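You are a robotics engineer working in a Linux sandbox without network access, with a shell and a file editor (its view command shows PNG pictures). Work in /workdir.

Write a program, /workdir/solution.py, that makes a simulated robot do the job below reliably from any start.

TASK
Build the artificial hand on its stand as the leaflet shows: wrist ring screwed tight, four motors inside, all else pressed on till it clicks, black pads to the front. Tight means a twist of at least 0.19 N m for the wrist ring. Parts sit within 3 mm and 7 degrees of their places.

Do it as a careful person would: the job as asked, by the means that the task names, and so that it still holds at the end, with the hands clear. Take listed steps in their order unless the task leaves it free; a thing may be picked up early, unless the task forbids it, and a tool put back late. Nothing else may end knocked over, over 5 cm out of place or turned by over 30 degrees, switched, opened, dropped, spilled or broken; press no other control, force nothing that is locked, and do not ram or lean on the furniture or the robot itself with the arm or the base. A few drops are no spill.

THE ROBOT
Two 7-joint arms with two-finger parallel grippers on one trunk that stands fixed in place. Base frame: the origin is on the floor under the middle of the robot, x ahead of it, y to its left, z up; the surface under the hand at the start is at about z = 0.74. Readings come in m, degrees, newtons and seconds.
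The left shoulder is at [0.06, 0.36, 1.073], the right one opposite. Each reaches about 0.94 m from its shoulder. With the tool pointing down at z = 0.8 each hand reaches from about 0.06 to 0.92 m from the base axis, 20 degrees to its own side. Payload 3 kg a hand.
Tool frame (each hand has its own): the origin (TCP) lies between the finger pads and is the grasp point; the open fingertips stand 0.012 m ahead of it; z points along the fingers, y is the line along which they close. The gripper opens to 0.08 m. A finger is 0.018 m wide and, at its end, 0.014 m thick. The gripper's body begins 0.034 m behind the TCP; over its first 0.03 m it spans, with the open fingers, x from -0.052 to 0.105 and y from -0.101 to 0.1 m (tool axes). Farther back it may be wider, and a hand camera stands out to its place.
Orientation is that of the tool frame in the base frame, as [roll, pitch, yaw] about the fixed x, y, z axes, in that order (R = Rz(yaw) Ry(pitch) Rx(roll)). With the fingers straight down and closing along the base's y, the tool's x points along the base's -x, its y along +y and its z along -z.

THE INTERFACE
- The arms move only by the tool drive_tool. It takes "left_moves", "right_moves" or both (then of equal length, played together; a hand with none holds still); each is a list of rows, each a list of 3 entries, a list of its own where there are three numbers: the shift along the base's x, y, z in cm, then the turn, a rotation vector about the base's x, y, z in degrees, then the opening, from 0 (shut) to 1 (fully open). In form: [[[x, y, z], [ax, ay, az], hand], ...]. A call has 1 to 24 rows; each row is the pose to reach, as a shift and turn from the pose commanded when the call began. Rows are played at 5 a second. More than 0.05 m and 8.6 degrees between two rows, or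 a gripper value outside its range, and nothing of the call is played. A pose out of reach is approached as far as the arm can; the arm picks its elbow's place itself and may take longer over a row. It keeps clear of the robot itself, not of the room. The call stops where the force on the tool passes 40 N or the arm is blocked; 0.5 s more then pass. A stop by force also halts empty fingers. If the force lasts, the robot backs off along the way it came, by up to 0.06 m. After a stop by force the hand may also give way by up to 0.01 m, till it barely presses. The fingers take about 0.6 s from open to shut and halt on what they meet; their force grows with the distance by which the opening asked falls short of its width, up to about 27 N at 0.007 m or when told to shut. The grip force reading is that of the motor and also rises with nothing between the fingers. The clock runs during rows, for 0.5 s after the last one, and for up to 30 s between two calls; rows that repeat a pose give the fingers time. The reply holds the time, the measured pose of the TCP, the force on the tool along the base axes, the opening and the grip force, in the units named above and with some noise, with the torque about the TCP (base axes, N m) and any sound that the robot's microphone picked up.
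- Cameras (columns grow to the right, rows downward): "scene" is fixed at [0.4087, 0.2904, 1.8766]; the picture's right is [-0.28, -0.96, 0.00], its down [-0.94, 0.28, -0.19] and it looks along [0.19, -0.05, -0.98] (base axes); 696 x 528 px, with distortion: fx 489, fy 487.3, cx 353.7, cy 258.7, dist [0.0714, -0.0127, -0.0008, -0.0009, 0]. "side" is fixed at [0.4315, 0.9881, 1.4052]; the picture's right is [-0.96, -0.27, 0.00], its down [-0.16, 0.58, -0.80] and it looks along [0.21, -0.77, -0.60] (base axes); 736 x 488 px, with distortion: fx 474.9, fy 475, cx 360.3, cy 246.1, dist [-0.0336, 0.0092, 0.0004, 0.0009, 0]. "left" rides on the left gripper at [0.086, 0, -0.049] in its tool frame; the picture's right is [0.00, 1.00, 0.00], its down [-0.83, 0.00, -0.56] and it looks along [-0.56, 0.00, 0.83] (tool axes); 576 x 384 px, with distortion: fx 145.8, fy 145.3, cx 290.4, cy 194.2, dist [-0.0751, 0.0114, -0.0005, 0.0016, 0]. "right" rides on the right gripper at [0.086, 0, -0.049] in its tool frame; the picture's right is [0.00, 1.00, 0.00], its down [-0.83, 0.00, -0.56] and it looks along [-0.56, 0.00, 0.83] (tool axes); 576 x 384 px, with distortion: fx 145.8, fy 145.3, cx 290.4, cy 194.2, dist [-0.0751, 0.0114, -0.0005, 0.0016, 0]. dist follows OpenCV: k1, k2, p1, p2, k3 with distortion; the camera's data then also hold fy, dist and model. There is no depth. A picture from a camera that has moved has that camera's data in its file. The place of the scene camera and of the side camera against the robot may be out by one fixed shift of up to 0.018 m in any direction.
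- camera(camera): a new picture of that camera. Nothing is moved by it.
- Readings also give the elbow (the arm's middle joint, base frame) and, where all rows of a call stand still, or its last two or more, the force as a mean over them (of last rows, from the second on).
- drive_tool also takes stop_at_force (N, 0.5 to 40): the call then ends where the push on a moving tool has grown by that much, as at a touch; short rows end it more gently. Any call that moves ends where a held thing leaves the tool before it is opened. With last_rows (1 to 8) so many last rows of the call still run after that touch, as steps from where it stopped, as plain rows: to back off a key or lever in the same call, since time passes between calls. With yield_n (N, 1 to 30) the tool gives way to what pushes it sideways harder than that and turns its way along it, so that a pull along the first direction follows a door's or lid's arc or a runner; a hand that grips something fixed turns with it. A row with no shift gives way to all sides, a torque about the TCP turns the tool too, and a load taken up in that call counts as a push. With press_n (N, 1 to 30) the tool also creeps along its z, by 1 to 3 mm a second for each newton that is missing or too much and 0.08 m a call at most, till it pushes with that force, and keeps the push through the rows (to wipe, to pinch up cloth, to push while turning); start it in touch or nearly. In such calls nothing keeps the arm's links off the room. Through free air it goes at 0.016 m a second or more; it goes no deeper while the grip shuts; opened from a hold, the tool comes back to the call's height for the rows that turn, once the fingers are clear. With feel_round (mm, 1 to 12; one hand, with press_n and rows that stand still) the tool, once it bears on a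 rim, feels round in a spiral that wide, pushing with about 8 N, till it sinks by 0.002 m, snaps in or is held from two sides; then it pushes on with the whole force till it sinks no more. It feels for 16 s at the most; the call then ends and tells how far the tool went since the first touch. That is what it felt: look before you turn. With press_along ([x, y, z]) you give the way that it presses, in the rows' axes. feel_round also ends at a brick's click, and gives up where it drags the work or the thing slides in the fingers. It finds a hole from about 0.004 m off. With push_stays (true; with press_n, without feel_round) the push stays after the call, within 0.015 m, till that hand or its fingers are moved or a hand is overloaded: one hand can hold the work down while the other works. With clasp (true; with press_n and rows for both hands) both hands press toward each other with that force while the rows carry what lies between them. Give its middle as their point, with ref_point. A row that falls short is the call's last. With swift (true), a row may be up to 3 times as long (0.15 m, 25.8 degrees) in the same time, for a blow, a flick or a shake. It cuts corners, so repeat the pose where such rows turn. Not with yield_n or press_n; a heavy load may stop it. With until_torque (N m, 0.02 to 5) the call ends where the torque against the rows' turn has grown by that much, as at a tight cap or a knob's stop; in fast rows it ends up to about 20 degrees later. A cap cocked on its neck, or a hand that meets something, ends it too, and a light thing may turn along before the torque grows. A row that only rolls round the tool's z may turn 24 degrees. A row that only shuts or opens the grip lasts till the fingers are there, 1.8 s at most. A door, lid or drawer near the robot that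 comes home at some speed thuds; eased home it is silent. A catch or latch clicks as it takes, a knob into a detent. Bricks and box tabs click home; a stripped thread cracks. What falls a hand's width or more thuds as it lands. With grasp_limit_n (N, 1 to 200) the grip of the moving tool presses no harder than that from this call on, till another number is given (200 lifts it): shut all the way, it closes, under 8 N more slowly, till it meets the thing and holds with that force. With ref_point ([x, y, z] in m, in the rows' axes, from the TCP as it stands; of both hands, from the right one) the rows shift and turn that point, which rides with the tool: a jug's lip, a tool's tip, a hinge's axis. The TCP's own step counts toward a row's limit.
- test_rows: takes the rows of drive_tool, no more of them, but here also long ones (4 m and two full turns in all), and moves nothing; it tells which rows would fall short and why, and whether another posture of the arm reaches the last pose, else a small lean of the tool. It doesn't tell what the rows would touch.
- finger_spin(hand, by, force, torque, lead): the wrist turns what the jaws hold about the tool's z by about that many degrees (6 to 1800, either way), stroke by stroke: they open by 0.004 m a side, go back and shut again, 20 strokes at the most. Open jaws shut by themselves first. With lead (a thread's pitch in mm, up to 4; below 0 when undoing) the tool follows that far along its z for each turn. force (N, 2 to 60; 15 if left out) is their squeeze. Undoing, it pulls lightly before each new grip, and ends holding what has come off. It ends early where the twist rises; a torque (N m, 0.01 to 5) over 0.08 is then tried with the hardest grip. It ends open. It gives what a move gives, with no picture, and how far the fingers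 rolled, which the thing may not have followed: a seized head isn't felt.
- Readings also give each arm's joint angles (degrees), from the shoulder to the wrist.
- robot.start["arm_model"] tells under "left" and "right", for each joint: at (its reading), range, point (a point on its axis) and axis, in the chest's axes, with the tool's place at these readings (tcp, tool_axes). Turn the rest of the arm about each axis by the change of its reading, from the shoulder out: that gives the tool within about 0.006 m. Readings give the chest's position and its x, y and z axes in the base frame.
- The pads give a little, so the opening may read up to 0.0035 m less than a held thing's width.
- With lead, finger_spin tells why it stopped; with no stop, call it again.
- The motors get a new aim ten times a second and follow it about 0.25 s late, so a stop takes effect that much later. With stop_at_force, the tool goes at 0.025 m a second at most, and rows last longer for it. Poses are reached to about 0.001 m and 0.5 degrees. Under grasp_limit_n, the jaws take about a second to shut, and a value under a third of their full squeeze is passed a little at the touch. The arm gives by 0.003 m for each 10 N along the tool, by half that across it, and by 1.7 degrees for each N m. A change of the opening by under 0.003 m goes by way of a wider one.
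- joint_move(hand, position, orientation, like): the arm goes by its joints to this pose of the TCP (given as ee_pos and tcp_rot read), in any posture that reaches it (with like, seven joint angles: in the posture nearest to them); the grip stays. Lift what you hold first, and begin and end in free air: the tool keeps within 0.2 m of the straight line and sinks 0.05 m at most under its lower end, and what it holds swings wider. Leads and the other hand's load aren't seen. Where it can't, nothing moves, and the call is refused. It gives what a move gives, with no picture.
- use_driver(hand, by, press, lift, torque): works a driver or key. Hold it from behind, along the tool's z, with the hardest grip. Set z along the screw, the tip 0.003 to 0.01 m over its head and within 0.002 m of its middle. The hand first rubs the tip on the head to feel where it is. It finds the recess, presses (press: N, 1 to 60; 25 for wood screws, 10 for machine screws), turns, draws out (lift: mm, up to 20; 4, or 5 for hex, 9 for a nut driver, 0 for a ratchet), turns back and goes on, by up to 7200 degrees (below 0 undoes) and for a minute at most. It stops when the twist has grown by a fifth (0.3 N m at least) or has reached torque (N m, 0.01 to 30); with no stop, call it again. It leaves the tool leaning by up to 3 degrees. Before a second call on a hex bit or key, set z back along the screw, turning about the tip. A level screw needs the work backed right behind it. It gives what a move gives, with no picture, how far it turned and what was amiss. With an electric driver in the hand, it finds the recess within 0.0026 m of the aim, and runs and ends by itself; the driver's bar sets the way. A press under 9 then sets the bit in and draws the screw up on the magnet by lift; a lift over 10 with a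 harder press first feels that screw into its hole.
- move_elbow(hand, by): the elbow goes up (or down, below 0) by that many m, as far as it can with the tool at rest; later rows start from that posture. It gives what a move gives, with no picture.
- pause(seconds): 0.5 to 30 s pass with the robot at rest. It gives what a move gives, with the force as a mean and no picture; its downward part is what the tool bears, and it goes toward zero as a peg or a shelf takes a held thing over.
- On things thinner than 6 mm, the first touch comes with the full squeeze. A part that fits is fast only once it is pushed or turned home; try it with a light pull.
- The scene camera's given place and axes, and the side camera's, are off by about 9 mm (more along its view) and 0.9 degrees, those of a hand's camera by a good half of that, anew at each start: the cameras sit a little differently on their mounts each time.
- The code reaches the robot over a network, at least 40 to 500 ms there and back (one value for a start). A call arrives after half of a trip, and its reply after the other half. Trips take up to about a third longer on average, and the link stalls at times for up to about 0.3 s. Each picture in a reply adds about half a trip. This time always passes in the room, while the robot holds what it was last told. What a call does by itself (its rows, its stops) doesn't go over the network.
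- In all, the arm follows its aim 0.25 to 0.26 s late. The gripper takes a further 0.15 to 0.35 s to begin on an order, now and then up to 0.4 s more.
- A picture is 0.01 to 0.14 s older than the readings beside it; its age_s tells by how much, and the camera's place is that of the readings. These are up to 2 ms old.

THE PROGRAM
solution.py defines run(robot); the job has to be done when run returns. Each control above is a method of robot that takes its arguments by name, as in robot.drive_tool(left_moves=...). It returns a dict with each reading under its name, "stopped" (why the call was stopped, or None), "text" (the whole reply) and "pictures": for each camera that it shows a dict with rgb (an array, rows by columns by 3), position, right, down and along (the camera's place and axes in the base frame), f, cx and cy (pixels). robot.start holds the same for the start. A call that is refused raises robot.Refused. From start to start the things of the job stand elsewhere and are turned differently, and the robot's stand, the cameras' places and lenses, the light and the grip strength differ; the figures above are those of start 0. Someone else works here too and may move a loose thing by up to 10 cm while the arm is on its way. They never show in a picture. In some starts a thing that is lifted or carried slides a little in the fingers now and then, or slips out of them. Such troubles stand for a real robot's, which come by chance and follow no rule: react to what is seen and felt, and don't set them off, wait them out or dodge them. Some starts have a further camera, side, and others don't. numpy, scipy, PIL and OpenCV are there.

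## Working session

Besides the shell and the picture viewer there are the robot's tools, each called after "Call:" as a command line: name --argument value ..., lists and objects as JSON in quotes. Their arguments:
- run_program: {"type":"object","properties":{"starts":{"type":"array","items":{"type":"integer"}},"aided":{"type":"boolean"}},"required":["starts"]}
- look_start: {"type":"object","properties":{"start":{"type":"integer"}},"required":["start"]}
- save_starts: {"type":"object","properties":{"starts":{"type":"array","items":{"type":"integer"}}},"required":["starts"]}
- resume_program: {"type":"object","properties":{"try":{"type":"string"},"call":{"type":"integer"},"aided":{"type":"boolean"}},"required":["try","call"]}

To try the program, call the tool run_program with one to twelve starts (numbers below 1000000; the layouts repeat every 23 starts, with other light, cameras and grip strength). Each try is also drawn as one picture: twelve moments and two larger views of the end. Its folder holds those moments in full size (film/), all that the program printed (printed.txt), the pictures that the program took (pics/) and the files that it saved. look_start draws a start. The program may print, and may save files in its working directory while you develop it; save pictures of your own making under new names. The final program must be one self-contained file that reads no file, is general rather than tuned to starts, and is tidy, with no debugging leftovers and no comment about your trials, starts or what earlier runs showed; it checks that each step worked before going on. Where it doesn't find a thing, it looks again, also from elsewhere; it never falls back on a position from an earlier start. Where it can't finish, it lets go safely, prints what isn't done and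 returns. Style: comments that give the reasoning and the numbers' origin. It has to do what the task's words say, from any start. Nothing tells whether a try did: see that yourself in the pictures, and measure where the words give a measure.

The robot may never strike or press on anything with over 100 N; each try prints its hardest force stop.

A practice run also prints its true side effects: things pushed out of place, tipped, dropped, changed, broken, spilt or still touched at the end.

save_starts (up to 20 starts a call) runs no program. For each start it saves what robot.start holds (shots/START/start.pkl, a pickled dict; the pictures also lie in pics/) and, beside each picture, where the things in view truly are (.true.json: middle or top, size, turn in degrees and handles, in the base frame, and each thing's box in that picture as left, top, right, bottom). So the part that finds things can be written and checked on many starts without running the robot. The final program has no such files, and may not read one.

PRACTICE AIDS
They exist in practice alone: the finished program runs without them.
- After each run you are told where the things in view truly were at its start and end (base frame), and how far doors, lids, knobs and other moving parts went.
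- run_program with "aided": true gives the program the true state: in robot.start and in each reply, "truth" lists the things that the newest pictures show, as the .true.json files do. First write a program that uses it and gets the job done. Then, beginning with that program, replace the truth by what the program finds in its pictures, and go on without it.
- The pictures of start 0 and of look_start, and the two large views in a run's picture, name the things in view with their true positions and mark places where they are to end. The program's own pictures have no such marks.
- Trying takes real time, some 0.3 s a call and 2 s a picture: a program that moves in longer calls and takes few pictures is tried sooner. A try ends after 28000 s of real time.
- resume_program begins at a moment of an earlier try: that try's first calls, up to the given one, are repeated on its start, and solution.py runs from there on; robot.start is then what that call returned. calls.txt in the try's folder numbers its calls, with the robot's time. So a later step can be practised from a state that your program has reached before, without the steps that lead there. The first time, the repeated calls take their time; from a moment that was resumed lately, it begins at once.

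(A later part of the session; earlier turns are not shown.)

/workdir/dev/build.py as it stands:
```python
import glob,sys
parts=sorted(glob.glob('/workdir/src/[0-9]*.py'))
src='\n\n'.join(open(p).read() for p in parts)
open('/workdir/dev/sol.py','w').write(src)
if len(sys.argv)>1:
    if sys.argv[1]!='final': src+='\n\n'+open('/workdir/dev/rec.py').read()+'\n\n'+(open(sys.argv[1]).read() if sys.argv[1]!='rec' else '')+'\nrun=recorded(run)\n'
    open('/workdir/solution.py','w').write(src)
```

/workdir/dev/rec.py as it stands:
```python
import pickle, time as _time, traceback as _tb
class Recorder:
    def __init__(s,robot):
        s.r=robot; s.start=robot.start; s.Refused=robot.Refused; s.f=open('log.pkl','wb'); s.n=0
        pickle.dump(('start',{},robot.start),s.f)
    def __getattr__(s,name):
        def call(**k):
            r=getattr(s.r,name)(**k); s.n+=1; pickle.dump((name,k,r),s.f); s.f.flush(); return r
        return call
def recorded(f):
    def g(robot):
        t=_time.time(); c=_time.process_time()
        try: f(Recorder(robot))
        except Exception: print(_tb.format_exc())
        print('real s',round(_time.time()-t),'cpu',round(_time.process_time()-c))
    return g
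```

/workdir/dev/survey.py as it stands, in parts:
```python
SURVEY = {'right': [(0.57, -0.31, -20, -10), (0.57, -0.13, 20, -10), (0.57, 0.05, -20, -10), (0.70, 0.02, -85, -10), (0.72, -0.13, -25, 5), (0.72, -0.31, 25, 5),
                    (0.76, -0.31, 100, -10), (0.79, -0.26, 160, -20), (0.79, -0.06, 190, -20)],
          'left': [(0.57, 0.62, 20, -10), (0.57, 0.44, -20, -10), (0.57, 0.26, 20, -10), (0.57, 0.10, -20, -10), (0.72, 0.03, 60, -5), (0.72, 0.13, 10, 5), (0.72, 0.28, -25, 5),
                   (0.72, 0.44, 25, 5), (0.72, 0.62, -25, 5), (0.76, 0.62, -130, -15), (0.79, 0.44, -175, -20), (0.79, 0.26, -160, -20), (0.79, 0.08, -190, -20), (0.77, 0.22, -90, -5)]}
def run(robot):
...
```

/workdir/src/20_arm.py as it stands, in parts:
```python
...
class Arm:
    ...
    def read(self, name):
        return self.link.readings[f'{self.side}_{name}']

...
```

View /workdir/v/a.png

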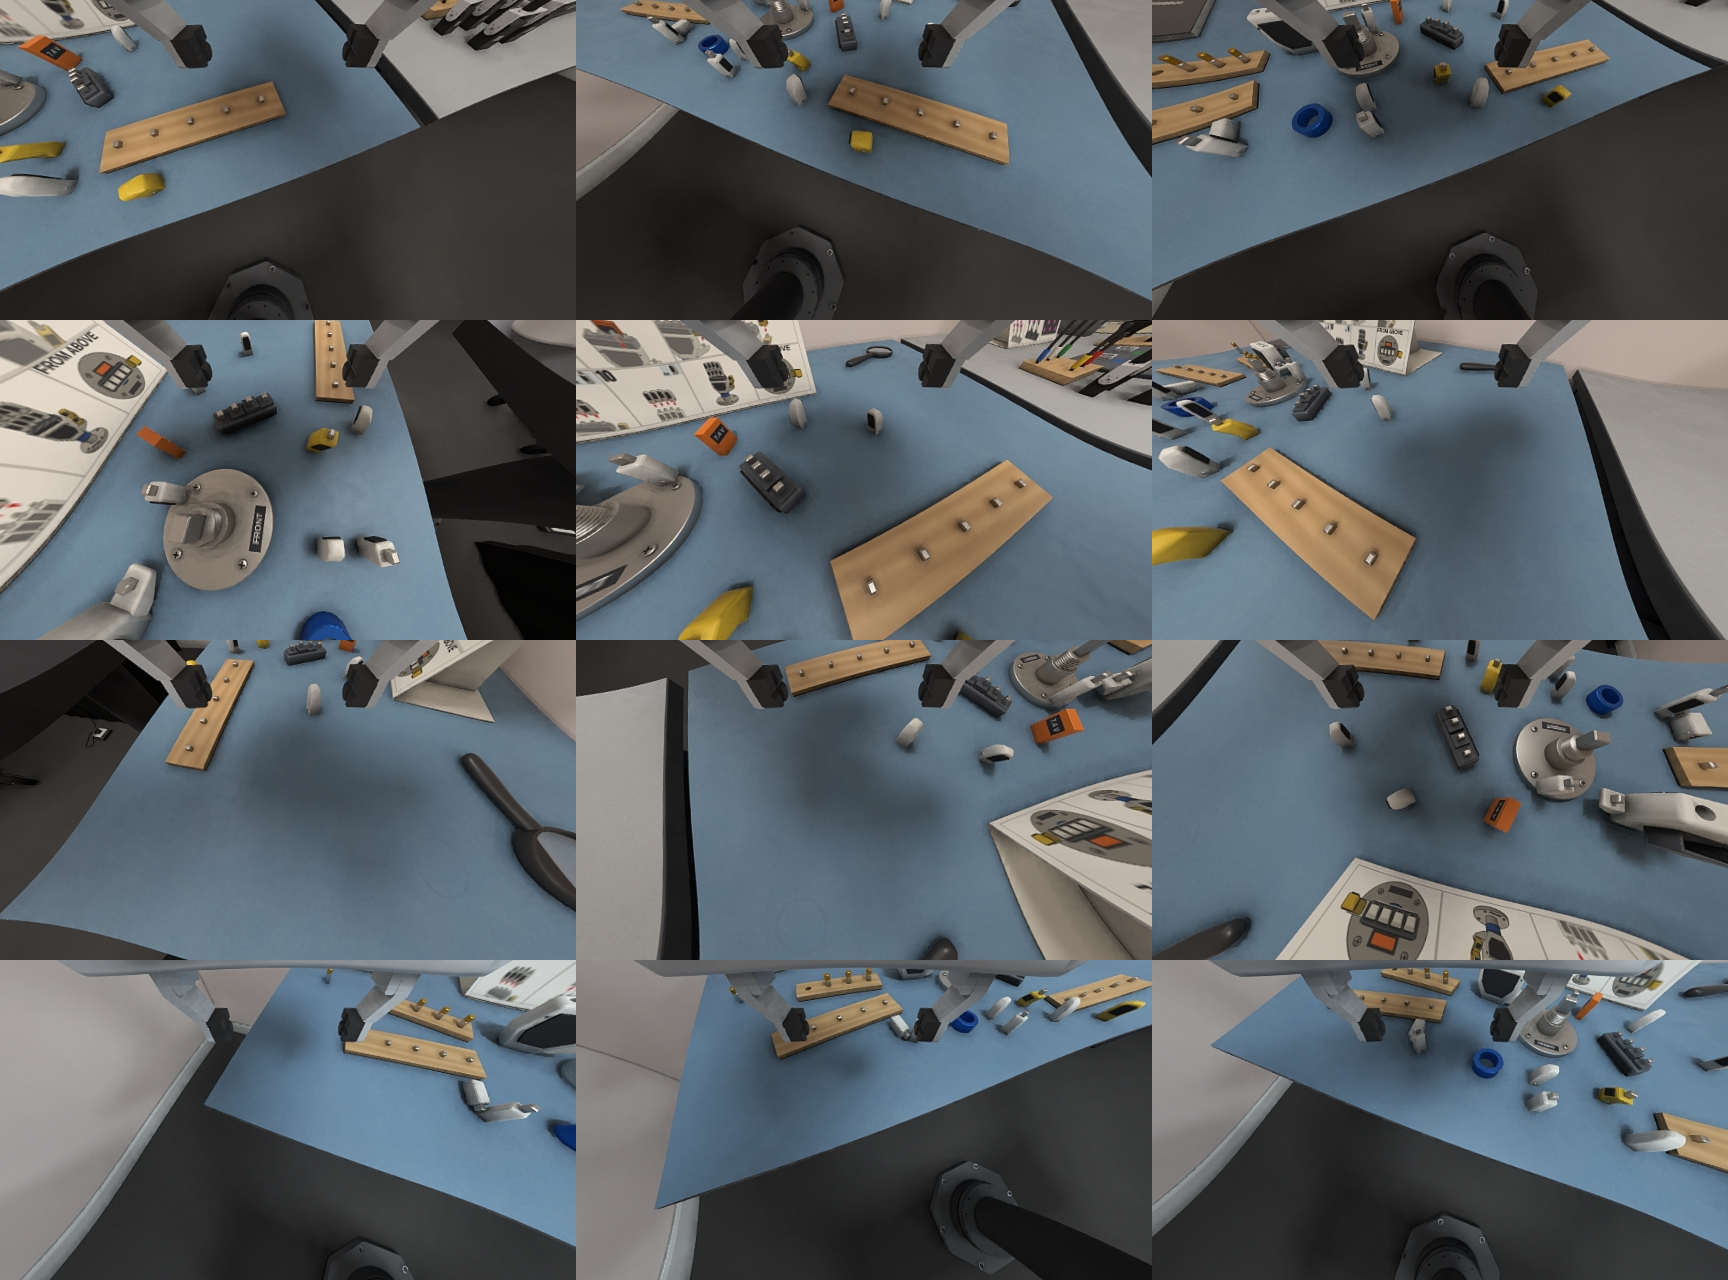

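View /workdir/v/b.png

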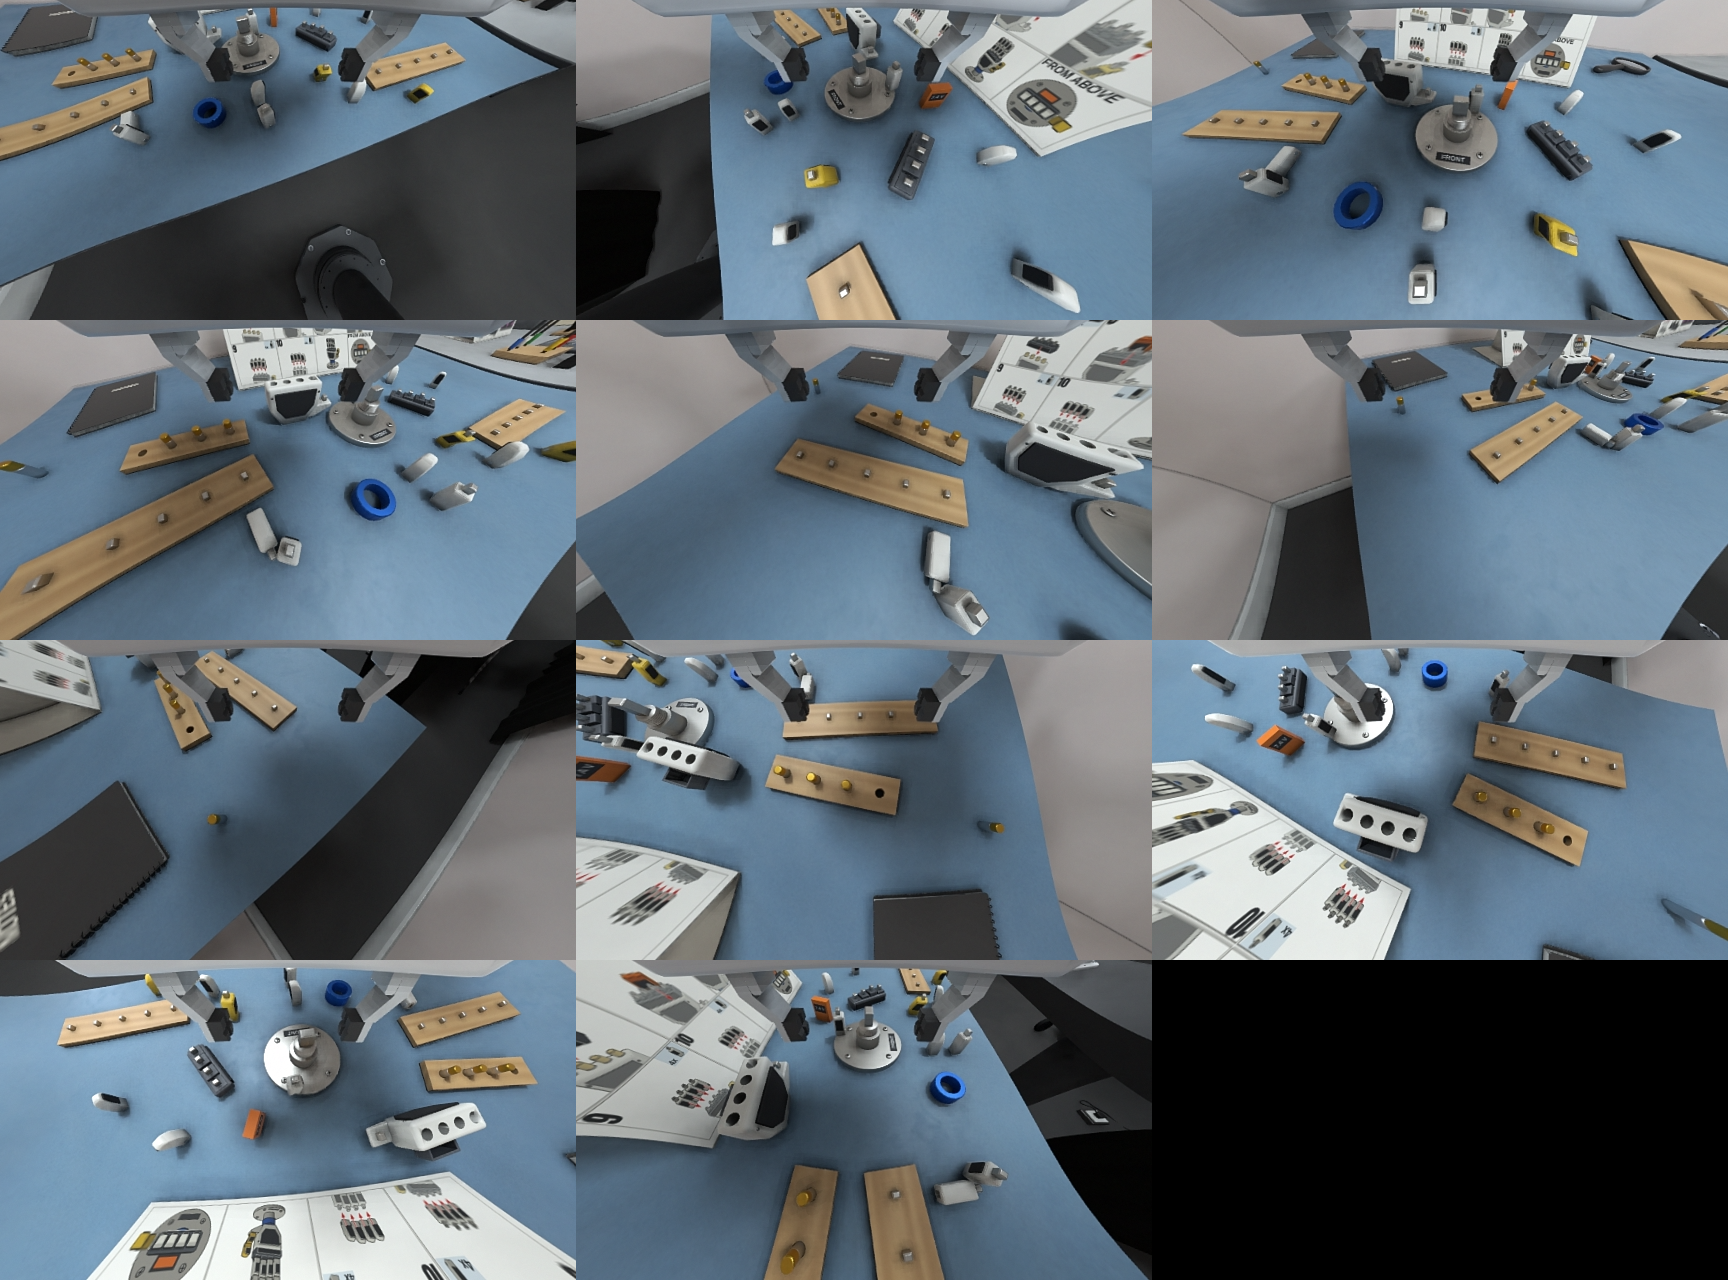

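```bash
cd /workdir; python - <<'E'
s=open('dev/survey.py').read()
import re
s=re.sub(r'\(0\.57, (-?[\d.]+), (-?\d+), -10\)',r'(0.60, \1, \2, 0)',s)
s=s.replace('(0.72, -0.13, -25, 5), (0.72, -0.31, 25, 5)','(0.74, -0.13, -25, 5), (0.74, -0.31, 25, 5)').replace('(0.72, 0.13, 10, 5), (0.72, 0.28, -25, 5)','(0.74, 0.13, 10, 5), (0.74, 0.28, -25, 5)').replace('(0.72, 0.44, 25, 5), (0.72, 0.62, -25, 5)','(0.74, 0.44, 25, 5), (0.74, 0.62, -25, 5)')
s='\n'.join(l for l in s.split('\n') if 'dbg' not in l and 'a.solve' not in l)
open('dev/survey.py','w').write(s); print(s[:900])
E
python dev/build.py dev/survey.py
```

```text
SURVEY = {'right': [(0.60, -0.31, -20, 0), (0.60, -0.13, 20, 0), (0.60, 0.05, -20, 0), (0.70, 0.02, -85, -10), (0.74, -0.13, -25, 5), (0.74, -0.31, 25, 5),
                    (0.76, -0.31, 100, -10), (0.79, -0.26, 160, -20), (0.79, -0.06, 190, -20)],
          'left': [(0.60, 0.62, 20, 0), (0.60, 0.44, -20, 0), (0.60, 0.26, 20, 0), (0.60, 0.10, -20, 0), (0.72, 0.03, 60, -5), (0.74, 0.13, 10, 5), (0.74, 0.28, -25, 5),
                   (0.74, 0.44, 25, 5), (0.74, 0.62, -25, 5), (0.76, 0.62, -130, -15), (0.79, 0.44, -175, -20), (0.79, 0.26, -160, -20), (0.79, 0.08, -190, -20), (0.77, 0.22, -90, -5)]}
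def run(robot):
    link=Link(robot); arms={s:Arm(link,s) for s in('left','right')}
    def to(a,G,settle=0):
        r=a.play(blend(a.pose,G,a.turn_to(G)),settle)
        e=distance(a.pose,G)
        if r['stopped'] or e>0.004: print('!!',a.side,G[:3,3],r['stopped'],e,a.read('joint angles')
```

Call:
run_program --starts '[0,3,4,5,6,7,8,9,10,11,12]' --aided true

```text
start 0: the program ran to its end; ended at 91 s after 52 calls; force stops 0; side effects: none; picture: runs/018_start0/film.png
truly, at the start (base frame, m): finger motor middle [0.666, 0.646, 0.757], turned 47.0 degrees; finger motor middle [0.748, 0.421, 0.759], turned -95.0 degrees; finger motor middle [0.743, 0.375, 0.759], turned -95.0 degrees; finger motor middle [0.739, 0.33, 0.759], turned -95.0 degrees; wrist ring middle [0.591, 0.129, 0.75], turned 103.0 degrees; hand palm middle [0.725, 0.206, 0.777], turned -7.0 degrees; knuckle bar middle [0.875, 0.088, 0.758], turned 126.0 degrees; finger link middle [0.68, 0.325, 0.765], turned 144.0 degrees; fingertip middle [0.79, 0.016, 0.762], turned 99.0 degrees; finger link middle [0.554, 0.416, 0.765], turned 73.0 degrees; fingertip middle [0.821, -0.131, 0.762], turned 142.0 degrees; finger link middle [0.599, 0.53, 0.775], turned 177.0 degrees; fingertip middle [0.695, -0.333, 0.762], turned 138.0 degrees; finger link middle [0.559, 0.586, 0.765], turned -44.0 degrees; fingertip middle [0.923, -0.207, 0.762], turned -72.0 degrees; thumb link middle [0.842, 0.352, 0.762], turned -148.0 degrees
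truly, at the end (base frame, m): finger motor middle [0.666, 0.646, 0.757], turned 47.0 degrees; finger motor middle [0.748, 0.421, 0.759], turned -95.0 degrees; finger motor middle [0.743, 0.375, 0.759], turned -95.0 degrees; finger motor middle [0.739, 0.33, 0.759], turned -95.0 degrees; wrist ring middle [0.591, 0.129, 0.75], turned 103.0 degrees; hand palm middle [0.725, 0.206, 0.777], turned -7.0 degrees; knuckle bar middle [0.875, 0.088, 0.758], turned 126.0 degrees; finger link middle [0.68, 0.325, 0.765], turned 144.0 degrees; fingertip middle [0.79, 0.016, 0.762], turned 99.0 degrees; finger link middle [0.554, 0.416, 0.765], turned 73.0 degrees; fingertip middle [0.821, -0.131, 0.762], turned 142.0 degrees; finger link middle [0.599, 0.53, 0.775], turned 177.0 degrees; fingertip middle [0.695, -0.333, 0.762], turned 138.0 degrees; finger link middle [0.559, 0.586, 0.765], turned -44.0 degrees; fingertip middle [0.923, -0.207, 0.762], turned -72.0 degrees; thumb link middle [0.842, 0.352, 0.762], turned -148.0 degrees
90.7
real s 106 cpu 0

start 3: the program ran to its end; ended at 72 s after 52 calls; force stops 0; side effects: none; picture: runs/018_start3/film.png
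truly, at the start (base frame, m): finger motor middle [0.766, 0.574, 0.759], turned -90.0 degrees; finger motor middle [0.766, 0.528, 0.759], turned -90.0 degrees; finger motor middle [0.765, 0.482, 0.759], turned -90.0 degrees; finger motor middle [0.714, 0.386, 0.757], turned 126.0 degrees; wrist ring middle [0.706, 0.317, 0.75], turned 99.0 degrees; hand palm middle [0.816, 0.223, 0.777], turned 152.0 degrees; knuckle bar middle [0.643, 0.134, 0.758], turned 51.0 degrees; finger link middle [0.631, 0.318, 0.765], turned -101.0 degrees; fingertip middle [0.703, -0.299, 0.762], turned -142.0 degrees; finger link middle [0.927, 0.318, 0.765], turned -105.0 degrees; fingertip middle [0.846, -0.113, 0.762], turned -39.0 degrees; finger link middle [0.77, 0.646, 0.75], turned -1.0 degrees; fingertip middle [0.634, 0.025, 0.762], turned -132.0 degrees; finger link middle [0.703, 0.528, 0.765], turned -122.0 degrees; fingertip middle [0.757, -0.184, 0.762], turned -67.0 degrees; thumb link middle [0.698, 0.653, 0.762], turned -124.0 degrees
truly, at the end (base frame, m): finger motor middle [0.766, 0.574, 0.759], turned -90.0 degrees; finger motor middle [0.766, 0.528, 0.759], turned -90.0 degrees; finger motor middle [0.765, 0.482, 0.759], turned -90.0 degrees; finger motor middle [0.714, 0.386, 0.757], turned 126.0 degrees; wrist ring middle [0.706, 0.317, 0.75], turned 99.0 degrees; hand palm middle [0.816, 0.223, 0.777], turned 152.0 degrees; knuckle bar middle [0.643, 0.134, 0.758], turned 51.0 degrees; finger link middle [0.631, 0.318, 0.765], turned -101.0 degrees; fingertip middle [0.703, -0.299, 0.762], turned -142.0 degrees; finger link middle [0.927, 0.318, 0.765], turned -105.0 degrees; fingertip middle [0.846, -0.113, 0.762], turned -39.0 degrees; finger link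 middle [0.77, 0.646, 0.75], turned -1.0 degrees; fingertip middle [0.634, 0.025, 0.762], turned -132.0 degrees; finger link middle [0.703, 0.528, 0.765], turned -122.0 degrees; fingertip middle [0.757, -0.184, 0.762], turned -67.0 degrees; thumb link middle [0.698, 0.653, 0.762], turned -124.0 degrees
71.8
real s 94 cpu 0

start 4: the program ran to its end; ended at 83 s after 52 calls; force stops 0; side effects: none; picture: runs/018_start4/film.png
truly, at the start (base frame, m): finger motor middle [0.764, 0.408, 0.759], turned -93.0 degrees; finger motor middle [0.762, 0.362, 0.759], turned -93.0 degrees; finger motor middle [0.759, 0.316, 0.759], turned -93.0 degrees; finger motor middle [0.757, 0.27, 0.759], turned -93.0 degrees; wrist ring middle [0.574, 0.211, 0.75], turned -76.0 degrees; hand palm middle [0.812, 0.157, 0.777], turned 147.0 degrees; knuckle bar middle [0.787, -0.297, 0.758], turned 173.0 degrees; finger link middle [0.623, 0.616, 0.765], turned 136.0 degrees; fingertip middle [0.659, 0.254, 0.762], turned -167.0 degrees; finger link middle [0.848, 0.426, 0.765], turned 61.0 degrees; fingertip middle [0.795, -0.062, 0.762], turned 163.0 degrees; finger link middle [0.544, 0.582, 0.765], turned 99.0 degrees; fingertip middle [0.657, 0.065, 0.762], turned -99.0 degrees; finger link middle [0.775, 0.477, 0.749], turned 33.0 degrees; fingertip middle [0.726, -0.13, 0.762], turned -162.0 degrees; thumb link middle [0.74, 0.004, 0.762], turned -106.0 degrees
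truly, at the end (base frame, m): finger motor middle [0.764, 0.408, 0.759], turned -93.0 degrees; finger motor middle [0.762, 0.362, 0.759], turned -93.0 degrees; finger motor middle [0.759, 0.316, 0.759], turned -93.0 degrees; finger motor middle [0.757, 0.27, 0.759], turned -93.0 degrees; wrist ring middle [0.574, 0.211, 0.75], turned -76.0 degrees; hand palm middle [0.812, 0.157, 0.777], turned 147.0 degrees; knuckle bar middle [0.787, -0.297, 0.758], turned 173.0 degrees; finger link middle [0.623, 0.616, 0.765], turned 136.0 degrees; fingertip middle [0.659, 0.254, 0.762], turned -167.0 degrees; finger link middle [0.848, 0.426, 0.765], turned 61.0 degrees; fingertip middle [0.795, -0.062, 0.762], turned 163.0 degrees; finger link middle [0.544, 0.582, 0.765], turned 99.0 degrees; fingertip middle [0.657, 0.065, 0.762], turned -99.0 degrees; finger link middle [0.775, 0.477, 0.749], turned 33.0 degrees; fingertip middle [0.726, -0.13, 0.762], turned -162.0 degrees; thumb link middle [0.74, 0.004, 0.762], turned -106.0 degrees
83.0
real s 104 cpu 0

start 5: the program ran to its end; ended at 78 s after 52 calls; force stops 0; side effects: none; picture: runs/018_start5/film.png
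truly, at the start (base frame, m): finger motor middle [0.881, 0.604, 0.757], turned -156.0 degrees; finger motor middle [0.76, 0.523, 0.759], turned -90.0 degrees; finger motor middle [0.76, 0.477, 0.759], turned -90.0 degrees; finger motor middle [0.76, 0.431, 0.759], turned -90.0 degrees; wrist ring middle [0.761, 0.275, 0.75], turned -120.0 degrees; hand palm middle [0.73, 0.059, 0.777], turned -104.0 degrees; knuckle bar middle [0.841, 0.066, 0.758], turned 111.0 degrees; finger link middle [0.813, 0.479, 0.765], turned 172.0 degrees; fingertip middle [0.586, 0.144, 0.762], turned -164.0 degrees; finger link middle [0.55, 0.409, 0.765], turned -94.0 degrees; fingertip middle [0.772, -0.041, 0.762], turned -54.0 degrees; finger link middle [0.707, 0.53, 0.765], turned 69.0 degrees; fingertip middle [0.546, -0.182, 0.762], turned 113.0 degrees; finger link middle [0.714, 0.361, 0.765], turned -45.0 degrees; fingertip middle [0.739, -0.238, 0.762], turned -134.0 degrees; thumb link middle [0.894, 0.527, 0.762], turned 29.0 degrees
truly, at the end (base frame, m): finger motor middle [0.881, 0.604, 0.757], turned -156.0 degrees; finger motor middle [0.76, 0.523, 0.759], turned -90.0 degrees; finger motor middle [0.76, 0.477, 0.759], turned -90.0 degrees; finger motor middle [0.76, 0.431, 0.759], turned -90.0 degrees; wrist ring middle [0.761, 0.275, 0.75], turned -120.0 degrees; hand palm middle [0.73, 0.059, 0.777], turned -104.0 degrees; knuckle bar middle [0.841, 0.066, 0.758], turned 111.0 degrees; finger link middle [0.813, 0.479, 0.765], turned 172.0 degrees; fingertip middle [0.586, 0.144, 0.762], turned -164.0 degrees; finger link middle [0.55, 0.409, 0.765], turned -94.0 degrees; fingertip middle [0.772, -0.041, 0.762], turned -54.0 degrees; finger link middle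 [0.707, 0.53, 0.765], turned 69.0 degrees; fingertip middle [0.546, -0.182, 0.762], turned 113.0 degrees; finger link middle [0.714, 0.361, 0.765], turned -45.0 degrees; fingertip middle [0.739, -0.238, 0.762], turned -134.0 degrees; thumb link middle [0.894, 0.527, 0.762], turned 29.0 degrees
!! right [ 0.6   -0.31   0.875] None 0.004361192497471309 [18.6, 17.3, -13.3, 129.1, 6.8, 34.3, 20.1]
77.7
real s 95 cpu 0

start 6: the program ran to its end; ended at 96 s after 52 calls; force stops 0; side effects: none; picture: runs/018_start6/film.png
truly, at the start (base frame, m): finger motor middle [0.805, 0.512, 0.759], turned -88.0 degrees; finger motor middle [0.807, 0.466, 0.759], turned -88.0 degrees; finger motor middle [0.809, 0.42, 0.759], turned -88.0 degrees; finger motor middle [0.811, 0.374, 0.759], turned -88.0 degrees; wrist ring middle [0.656, 0.236, 0.75], turned 42.0 degrees; hand palm middle [0.913, 0.192, 0.777], turned -71.0 degrees; knuckle bar middle [0.683, 0.01, 0.758], turned -81.0 degrees; finger link middle [0.837, 0.587, 0.765], turned 36.0 degrees; fingertip middle [0.729, -0.154, 0.762], turned -127.0 degrees; finger link middle [0.622, 0.266, 0.749], turned -138.0 degrees; fingertip middle [0.805, -0.067, 0.749], turned 5.0 degrees; finger link middle [0.772, 0.272, 0.765], turned 97.0 degrees; fingertip middle [0.593, -0.187, 0.762], turned -89.0 degrees; finger link middle [0.717, 0.132, 0.765], turned -29.0 degrees; fingertip middle [0.829, -0.26, 0.762], turned 175.0 degrees; thumb link middle [0.775, 0.091, 0.774], turned -12.0 degrees
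truly, at the end (base frame, m): finger motor middle [0.805, 0.512, 0.759], turned -88.0 degrees; finger motor middle [0.807, 0.466, 0.759], turned -88.0 degrees; finger motor middle [0.809, 0.42, 0.759], turned -88.0 degrees; finger motor middle [0.811, 0.374, 0.759], turned -88.0 degrees; wrist ring middle [0.656, 0.236, 0.75], turned 42.0 degrees; hand palm middle [0.913, 0.192, 0.777], turned -71.0 degrees; knuckle bar middle [0.683, 0.01, 0.758], turned -81.0 degrees; finger link middle [0.837, 0.587, 0.765], turned 36.0 degrees; fingertip middle [0.729, -0.154, 0.762], turned -127.0 degrees; finger link middle [0.622, 0.266, 0.749], turned -138.0 degrees; fingertip middle [0.805, -0.067, 0.749], turned 5.0 degrees; finger link middle [0.772, 0.272, 0.765], turned 97.0 degrees; fingertip middle [0.593, -0.187, 0.762], turned -89.0 degrees; finger link middle [0.717, 0.132, 0.765], turned -29.0 degrees; fingertip middle [0.829, -0.26, 0.762], turned 175.0 degrees; thumb link middle [0.775, 0.091, 0.774], turned -12.0 degrees
95.7
real s 107 cpu 0

start 7: the program ran to its end; ended at 73 s after 52 calls; force stops 0; side effects: none; picture: runs/018_start7/film.png
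truly, at the start (base frame, m): finger motor middle [0.868, 0.565, 0.757], turned 67.0 degrees; finger motor middle [0.76, 0.523, 0.759], turned -90.0 degrees; finger motor middle [0.76, 0.477, 0.759], turned -90.0 degrees; finger motor middle [0.76, 0.431, 0.759], turned -90.0 degrees; wrist ring middle [0.756, 0.267, 0.75], turned 1.0 degrees; hand palm middle [0.79, 0.072, 0.777], turned -2.0 degrees; knuckle bar middle [0.879, -0.043, 0.758], turned -178.0 degrees; finger link middle [0.549, 0.494, 0.75], turned -98.0 degrees; fingertip middle [0.56, -0.203, 0.762], turned -51.0 degrees; finger link middle [0.677, 0.677, 0.765], turned 84.0 degrees; fingertip middle [0.749, -0.023, 0.762], turned 51.0 degrees; finger link middle [0.865, 0.433, 0.765], turned 37.0 degrees; fingertip middle [0.554, 0.085, 0.762], turned 80.0 degrees; finger link middle [0.553, 0.388, 0.765], turned -11.0 degrees; fingertip middle [0.62, 0.016, 0.762], turned -63.0 degrees; thumb link middle [0.692, 0.538, 0.762], turned 40.0 degrees
truly, at the end (base frame, m): finger motor middle [0.868, 0.565, 0.757], turned 67.0 degrees; finger motor middle [0.76, 0.523, 0.759], turned -90.0 degrees; finger motor middle [0.76, 0.477, 0.759], turned -90.0 degrees; finger motor middle [0.76, 0.431, 0.759], turned -90.0 degrees; wrist ring middle [0.756, 0.267, 0.75], turned 1.0 degrees; hand palm middle [0.79, 0.072, 0.777], turned -2.0 degrees; knuckle bar middle [0.879, -0.043, 0.758], turned -178.0 degrees; finger link middle [0.549, 0.494, 0.75], turned -98.0 degrees; fingertip middle [0.56, -0.203, 0.762], turned -51.0 degrees; finger link middle [0.677, 0.677, 0.765], turned 84.0 degrees; fingertip middle [0.749, -0.023, 0.762], turned 51.0 degrees; finger link middle [0.865, 0.433, 0.765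], turned 37.0 degrees; fingertip middle [0.554, 0.085, 0.762], turned 80.0 degrees; finger link middle [0.553, 0.388, 0.765], turned -11.0 degrees; fingertip middle [0.62, 0.016, 0.762], turned -63.0 degrees; thumb link middle [0.692, 0.538, 0.762], turned 40.0 degrees
!! left [0.6   0.62  0.875] None 0.004864154602806163 [-13.8, 25.6, -12.1, 115.3, 8.1, 40.1, -11.2]
!! left [0.6   0.44  0.875] None 0.0044598206241955474 [-6.4, 16.4, -1.9, 129.1, 1.3, 34.5, -29.2]
73.1
real s 91 cpu 0

start 8: the program ran to its end; ended at 81 s after 52 calls; force stops 0; side effects: none; picture: runs/018_start8/film.png
truly, at the start (base frame, m): finger motor middle [0.721, 0.512, 0.759], turned -92.0 degrees; finger motor middle [0.719, 0.466, 0.759], turned -92.0 degrees; finger motor middle [0.717, 0.42, 0.759], turned -92.0 degrees; finger motor middle [0.715, 0.374, 0.759], turned -92.0 degrees; wrist ring middle [0.635, 0.278, 0.75], turned -96.0 degrees; hand palm middle [0.85, 0.407, 0.777], turned -103.0 degrees; knuckle bar middle [0.765, 0.038, 0.758], turned -132.0 degrees; finger link middle [0.72, 0.637, 0.765], turned 124.0 degrees; fingertip middle [0.814, -0.149, 0.762], turned -2.0 degrees; finger link middle [0.71, 0.689, 0.765], turned 11.0 degrees; fingertip middle [0.762, -0.054, 0.762], turned 96.0 degrees; finger link middle [0.705, 0.279, 0.765], turned 53.0 degrees; fingertip middle [0.54, 0.2, 0.762], turned -15.0 degrees; finger link middle [0.603, 0.2, 0.765], turned 168.0 degrees; fingertip middle [0.804, -0.231, 0.762], turned 14.0 degrees; thumb link middle [0.811, 0.175, 0.774], turned 19.0 degrees
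truly, at the end (base frame, m): finger motor middle [0.721, 0.512, 0.759], turned -92.0 degrees; finger motor middle [0.719, 0.466, 0.759], turned -92.0 degrees; finger motor middle [0.717, 0.42, 0.759], turned -92.0 degrees; finger motor middle [0.715, 0.374, 0.759], turned -92.0 degrees; wrist ring middle [0.635, 0.278, 0.75], turned -96.0 degrees; hand palm middle [0.85, 0.407, 0.777], turned -103.0 degrees; knuckle bar middle [0.765, 0.038, 0.758], turned -132.0 degrees; finger link middle [0.72, 0.637, 0.765], turned 124.0 degrees; fingertip middle [0.814, -0.149, 0.762], turned -2.0 degrees; finger link middle [0.71, 0.689, 0.765], turned 11.0 degrees; fingertip middle [0.762, -0.054, 0.762], turned 96.0 degrees; finger link middle [0.705, 0.279, 0.765], turned 53.0 degrees; fingertip middle [0.54, 0.2, 0.762], turned -15.0 degrees; finger link middle [0.603, 0.2, 0.765], turned 168.0 degrees; fingertip middle [0.804, -0.231, 0.762], turned 14.0 degrees; thumb link middle [0.811, 0.175, 0.774], turned 19.0 degrees
80.4
real s 101 cpu 0

start 9: the program ran to its end; ended at 77 s after 52 calls; force stops 0; side effects: none; picture: runs/018_start9/film.png
truly, at the start (base frame, m): finger motor middle [0.744, 0.588, 0.759], turned -88.0 degrees; finger motor middle [0.746, 0.542, 0.759], turned -88.0 degrees; finger motor middle [0.747, 0.496, 0.759], turned -88.0 degrees; finger motor middle [0.66, 0.259, 0.757], turned 25.0 degrees; wrist ring middle [0.805, 0.288, 0.75], turned -11.0 degrees; hand palm middle [0.865, 0.484, 0.777], turned -48.0 degrees; knuckle bar middle [0.668, 0.039, 0.758], turned -151.0 degrees; finger link middle [0.685, 0.527, 0.749], turned 143.0 degrees; fingertip middle [0.654, 0.208, 0.762], turned 114.0 degrees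; finger link middle [0.553, 0.465, 0.765], turned -155.0 degrees; fingertip middle [0.586, 0.224, 0.762], turned 27.0 degrees; finger link middle [0.645, 0.697, 0.765], turned 13.0 degrees; fingertip middle [0.723, -0.113, 0.762], turned 163.0 degrees; finger link middle [0.663, 0.154, 0.765], turned -42.0 degrees; fingertip middle [0.748, 0.015, 0.762], turned 163.0 degrees; thumb link middle [0.707, 0.692, 0.762], turned 15.0 degrees
truly, at the end (base frame, m): finger motor middle [0.744, 0.588, 0.759], turned -88.0 degrees; finger motor middle [0.746, 0.542, 0.759], turned -88.0 degrees; finger motor middle [0.747, 0.496, 0.759], turned -88.0 degrees; finger motor middle [0.66, 0.259, 0.757], turned 25.0 degrees; wrist ring middle [0.805, 0.288, 0.75], turned -11.0 degrees; hand palm middle [0.865, 0.484, 0.777], turned -48.0 degrees; knuckle bar middle [0.668, 0.039, 0.758], turned -151.0 degrees; finger link middle [0.685, 0.527, 0.749], turned 143.0 degrees; fingertip middle [0.654, 0.208, 0.762], turned 114.0 degrees; finger link middle [0.553, 0.465, 0.765], turned -155.0 degrees; fingertip middle [0.586, 0.224, 0.762], turned 27.0 degrees; finger link middle [0.645, 0.697, 0.765], turned 13.0 degrees; fingertip middle [0.723, -0.113, 0.762], turned 163.0 degrees; finger link middle [0.663, 0.154, 0.765], turned -42.0 degrees; fingertip middle [0.748, 0.015, 0.762], turned 163.0 degrees; thumb link middle [0.707, 0.692, 0.762], turned 15.0 degrees
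76.7
real s 100 cpu 0

start 10: the program ran to its end; ended at 81 s after 52 calls; force stops 0; side effects: none; picture: runs/018_start10/film.png
truly, at the start (base frame, m): finger motor middle [0.811, 0.477, 0.759], turned -72.0 degrees; finger motor middle [0.826, 0.433, 0.759], turned -72.0 degrees; finger motor middle [0.84, 0.389, 0.759], turned -72.0 degrees; finger motor middle [0.695, 0.255, 0.757], turned 105.0 degrees; wrist ring middle [0.569, 0.16, 0.75], turned -88.0 degrees; hand palm middle [0.701, 0.005, 0.777], turned -28.0 degrees; knuckle bar middle [0.753, 0.219, 0.758], turned 94.0 degrees; finger link middle [0.555, 0.446, 0.765], turned 138.0 degrees; fingertip middle [0.56, 0.003, 0.762], turned 90.0 degrees; finger link middle [0.559, 0.321, 0.765], turned -148.0 degrees; fingertip middle [0.785, -0.178, 0.762], turned 60.0 degrees; finger link middle [0.725, 0.11, 0.777], turned 35.0 degrees; fingertip middle [0.636, 0.129, 0.762], turned -163.0 degrees; finger link middle [0.667, 0.186, 0.765], turned -17.0 degrees; fingertip middle [0.744, -0.076, 0.762], turned -68.0 degrees; thumb link middle [0.568, 0.511, 0.762], turned 22.0 degrees
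truly, at the end (base frame, m): finger motor middle [0.811, 0.477, 0.759], turned -72.0 degrees; finger motor middle [0.826, 0.433, 0.759], turned -72.0 degrees; finger motor middle [0.84, 0.389, 0.759], turned -72.0 degrees; finger motor middle [0.695, 0.255, 0.757], turned 105.0 degrees; wrist ring middle [0.569, 0.16, 0.75], turned -88.0 degrees; hand palm middle [0.701, 0.005, 0.777], turned -28.0 degrees; knuckle bar middle [0.753, 0.219, 0.758], turned 94.0 degrees; finger link middle [0.555, 0.446, 0.765], turned 138.0 degrees; fingertip middle [0.56, 0.003, 0.762], turned 90.0 degrees; finger link middle [0.559, 0.321, 0.765], turned -148.0 degrees; fingertip middle [0.785, -0.178, 0.762], turned 60.0 degrees; finger link middle [0.725, 0.11, 0.777], turned 35.0 degrees; fingertip middle [0.636, 0.129, 0.762], turned -163.0 degrees; finger link middle [0.667, 0.186, 0.765], turned -17.0 degrees; fingertip middle [0.744, -0.076, 0.762], turned -68.0 degrees; thumb link middle [0.568, 0.511, 0.762], turned 22.0 degrees
80.2
real s 92 cpu 0

start 11: the program ran to its end; ended at 86 s after 52 calls; force stops 0; side effects: none; picture: runs/018_start11/film.png
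truly, at the start (base frame, m): finger motor middle [0.683, 0.581, 0.757], turned -70.0 degrees; finger motor middle [0.855, 0.54, 0.759], turned -82.0 degrees; finger motor middle [0.861, 0.495, 0.759], turned -82.0 degrees; finger motor middle [0.772, 0.338, 0.757], turned 65.0 degrees; wrist ring middle [0.69, 0.269, 0.75], turned 20.0 degrees; hand palm middle [0.855, 0.296, 0.777], turned 7.0 degrees; knuckle bar middle [0.797, -0.097, 0.758], turned -71.0 degrees; finger link middle [0.772, 0.55, 0.765], turned -10.0 degrees; fingertip middle [0.806, 0.07, 0.762], turned -86.0 degrees; finger link middle [0.609, 0.294, 0.765], turned -106.0 degrees; fingertip middle [0.63, 0.144, 0.762], turned -160.0 degrees; finger link middle [0.834, 0.601, 0.777], turned -118.0 degrees; fingertip middle [0.78, -0.214, 0.762], turned 36.0 degrees; finger link middle [0.552, 0.043, 0.765], turned -154.0 degrees; fingertip middle [0.55, -0.177, 0.762], turned -130.0 degrees; thumb link middle [0.555, 0.477, 0.762], turned -172.0 degrees
truly, at the end (base frame, m): finger motor middle [0.683, 0.581, 0.757], turned -70.0 degrees; finger motor middle [0.855, 0.54, 0.759], turned -82.0 degrees; finger motor middle [0.861, 0.495, 0.759], turned -82.0 degrees; finger motor middle [0.772, 0.338, 0.757], turned 65.0 degrees; wrist ring middle [0.69, 0.269, 0.75], turned 20.0 degrees; hand palm middle [0.855, 0.296, 0.777], turned 7.0 degrees; knuckle bar middle [0.797, -0.097, 0.758], turned -71.0 degrees; finger link middle [0.772, 0.55, 0.765], turned -10.0 degrees; fingertip middle [0.806, 0.07, 0.762], turned -86.0 degrees; finger link middle [0.609, 0.294, 0.765], turned -106.0 degrees; fingertip middle [0.63, 0.144, 0.762], turned -160.0 degrees; finger link middle [0.834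, 0.601, 0.777], turned -118.0 degrees; fingertip middle [0.78, -0.214, 0.762], turned 36.0 degrees; finger link middle [0.552, 0.043, 0.765], turned -154.0 degrees; fingertip middle [0.55, -0.177, 0.762], turned -130.0 degrees; thumb link middle [0.555, 0.477, 0.762], turned -172.0 degrees
85.5
real s 101 cpu 0

start 12: the program ran to its end; ended at 95 s after 52 calls; force stops 0; side effects: none; picture: runs/018_start12/film.png
truly, at the start (base frame, m): finger motor middle [0.789, 0.611, 0.759], turned -87.0 degrees; finger motor middle [0.791, 0.565, 0.759], turned -87.0 degrees; finger motor middle [0.793, 0.519, 0.759], turned -87.0 degrees; finger motor middle [0.868, 0.355, 0.757], turned -44.0 degrees; wrist ring middle [0.714, 0.23, 0.75], turned -26.0 degrees; hand palm middle [0.85, 0.276, 0.777], turned 159.0 degrees; knuckle bar middle [0.757, -0.165, 0.758], turned -117.0 degrees; finger link middle [0.563, 0.28, 0.765], turned 41.0 degrees; fingertip middle [0.668, 0.118, 0.762], turned 21.0 degrees; finger link middle [0.553, 0.46, 0.765], turned -171.0 degrees; fingertip middle [0.574, 0.053, 0.762], turned 134.0 degrees; finger link middle [0.727, 0.293, 0.765], turned 116.0 degrees; fingertip middle [0.82, -0.326, 0.762], turned 119.0 degrees; finger link middle [0.566, 0.655, 0.765], turned -63.0 degrees; fingertip middle [0.618, 0.063, 0.762], turned 29.0 degrees; thumb link middle [0.616, 0.201, 0.762], turned 144.0 degrees
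truly, at the end (base frame, m): finger motor middle [0.789, 0.611, 0.759], turned -87.0 degrees; finger motor middle [0.791, 0.565, 0.759], turned -87.0 degrees; finger motor middle [0.793, 0.519, 0.759], turned -87.0 degrees; finger motor middle [0.868, 0.355, 0.757], turned -44.0 degrees; wrist ring middle [0.714, 0.23, 0.75], turned -26.0 degrees; hand palm middle [0.85, 0.276, 0.777], turned 159.0 degrees; knuckle bar middle [0.757, -0.165, 0.758], turned -117.0 degrees; finger link middle [0.563, 0.28, 0.765], turned 41.0 degrees; fingertip middle [0.668, 0.118, 0.762], turned 21.0 degrees; finger link middle [0.553, 0.46, 0.765], turned -171.0 degrees; fingertip middle [0.574, 0.053, 0.762], turned 134.0 degrees; finger link middle [0.727, 0.293, 0.765], turned 116.0 degrees; fingertip middle [0.82, -0.326, 0.762], turned 119.0 degrees; finger link middle [0.566, 0.655, 0.765], turned -63.0 degrees; fingertip middle [0.618, 0.063, 0.762], turned 29.0 degrees; thumb link middle [0.616, 0.201, 0.762], turned 144.0 degrees
94.6
real s 109 cpu 0
```

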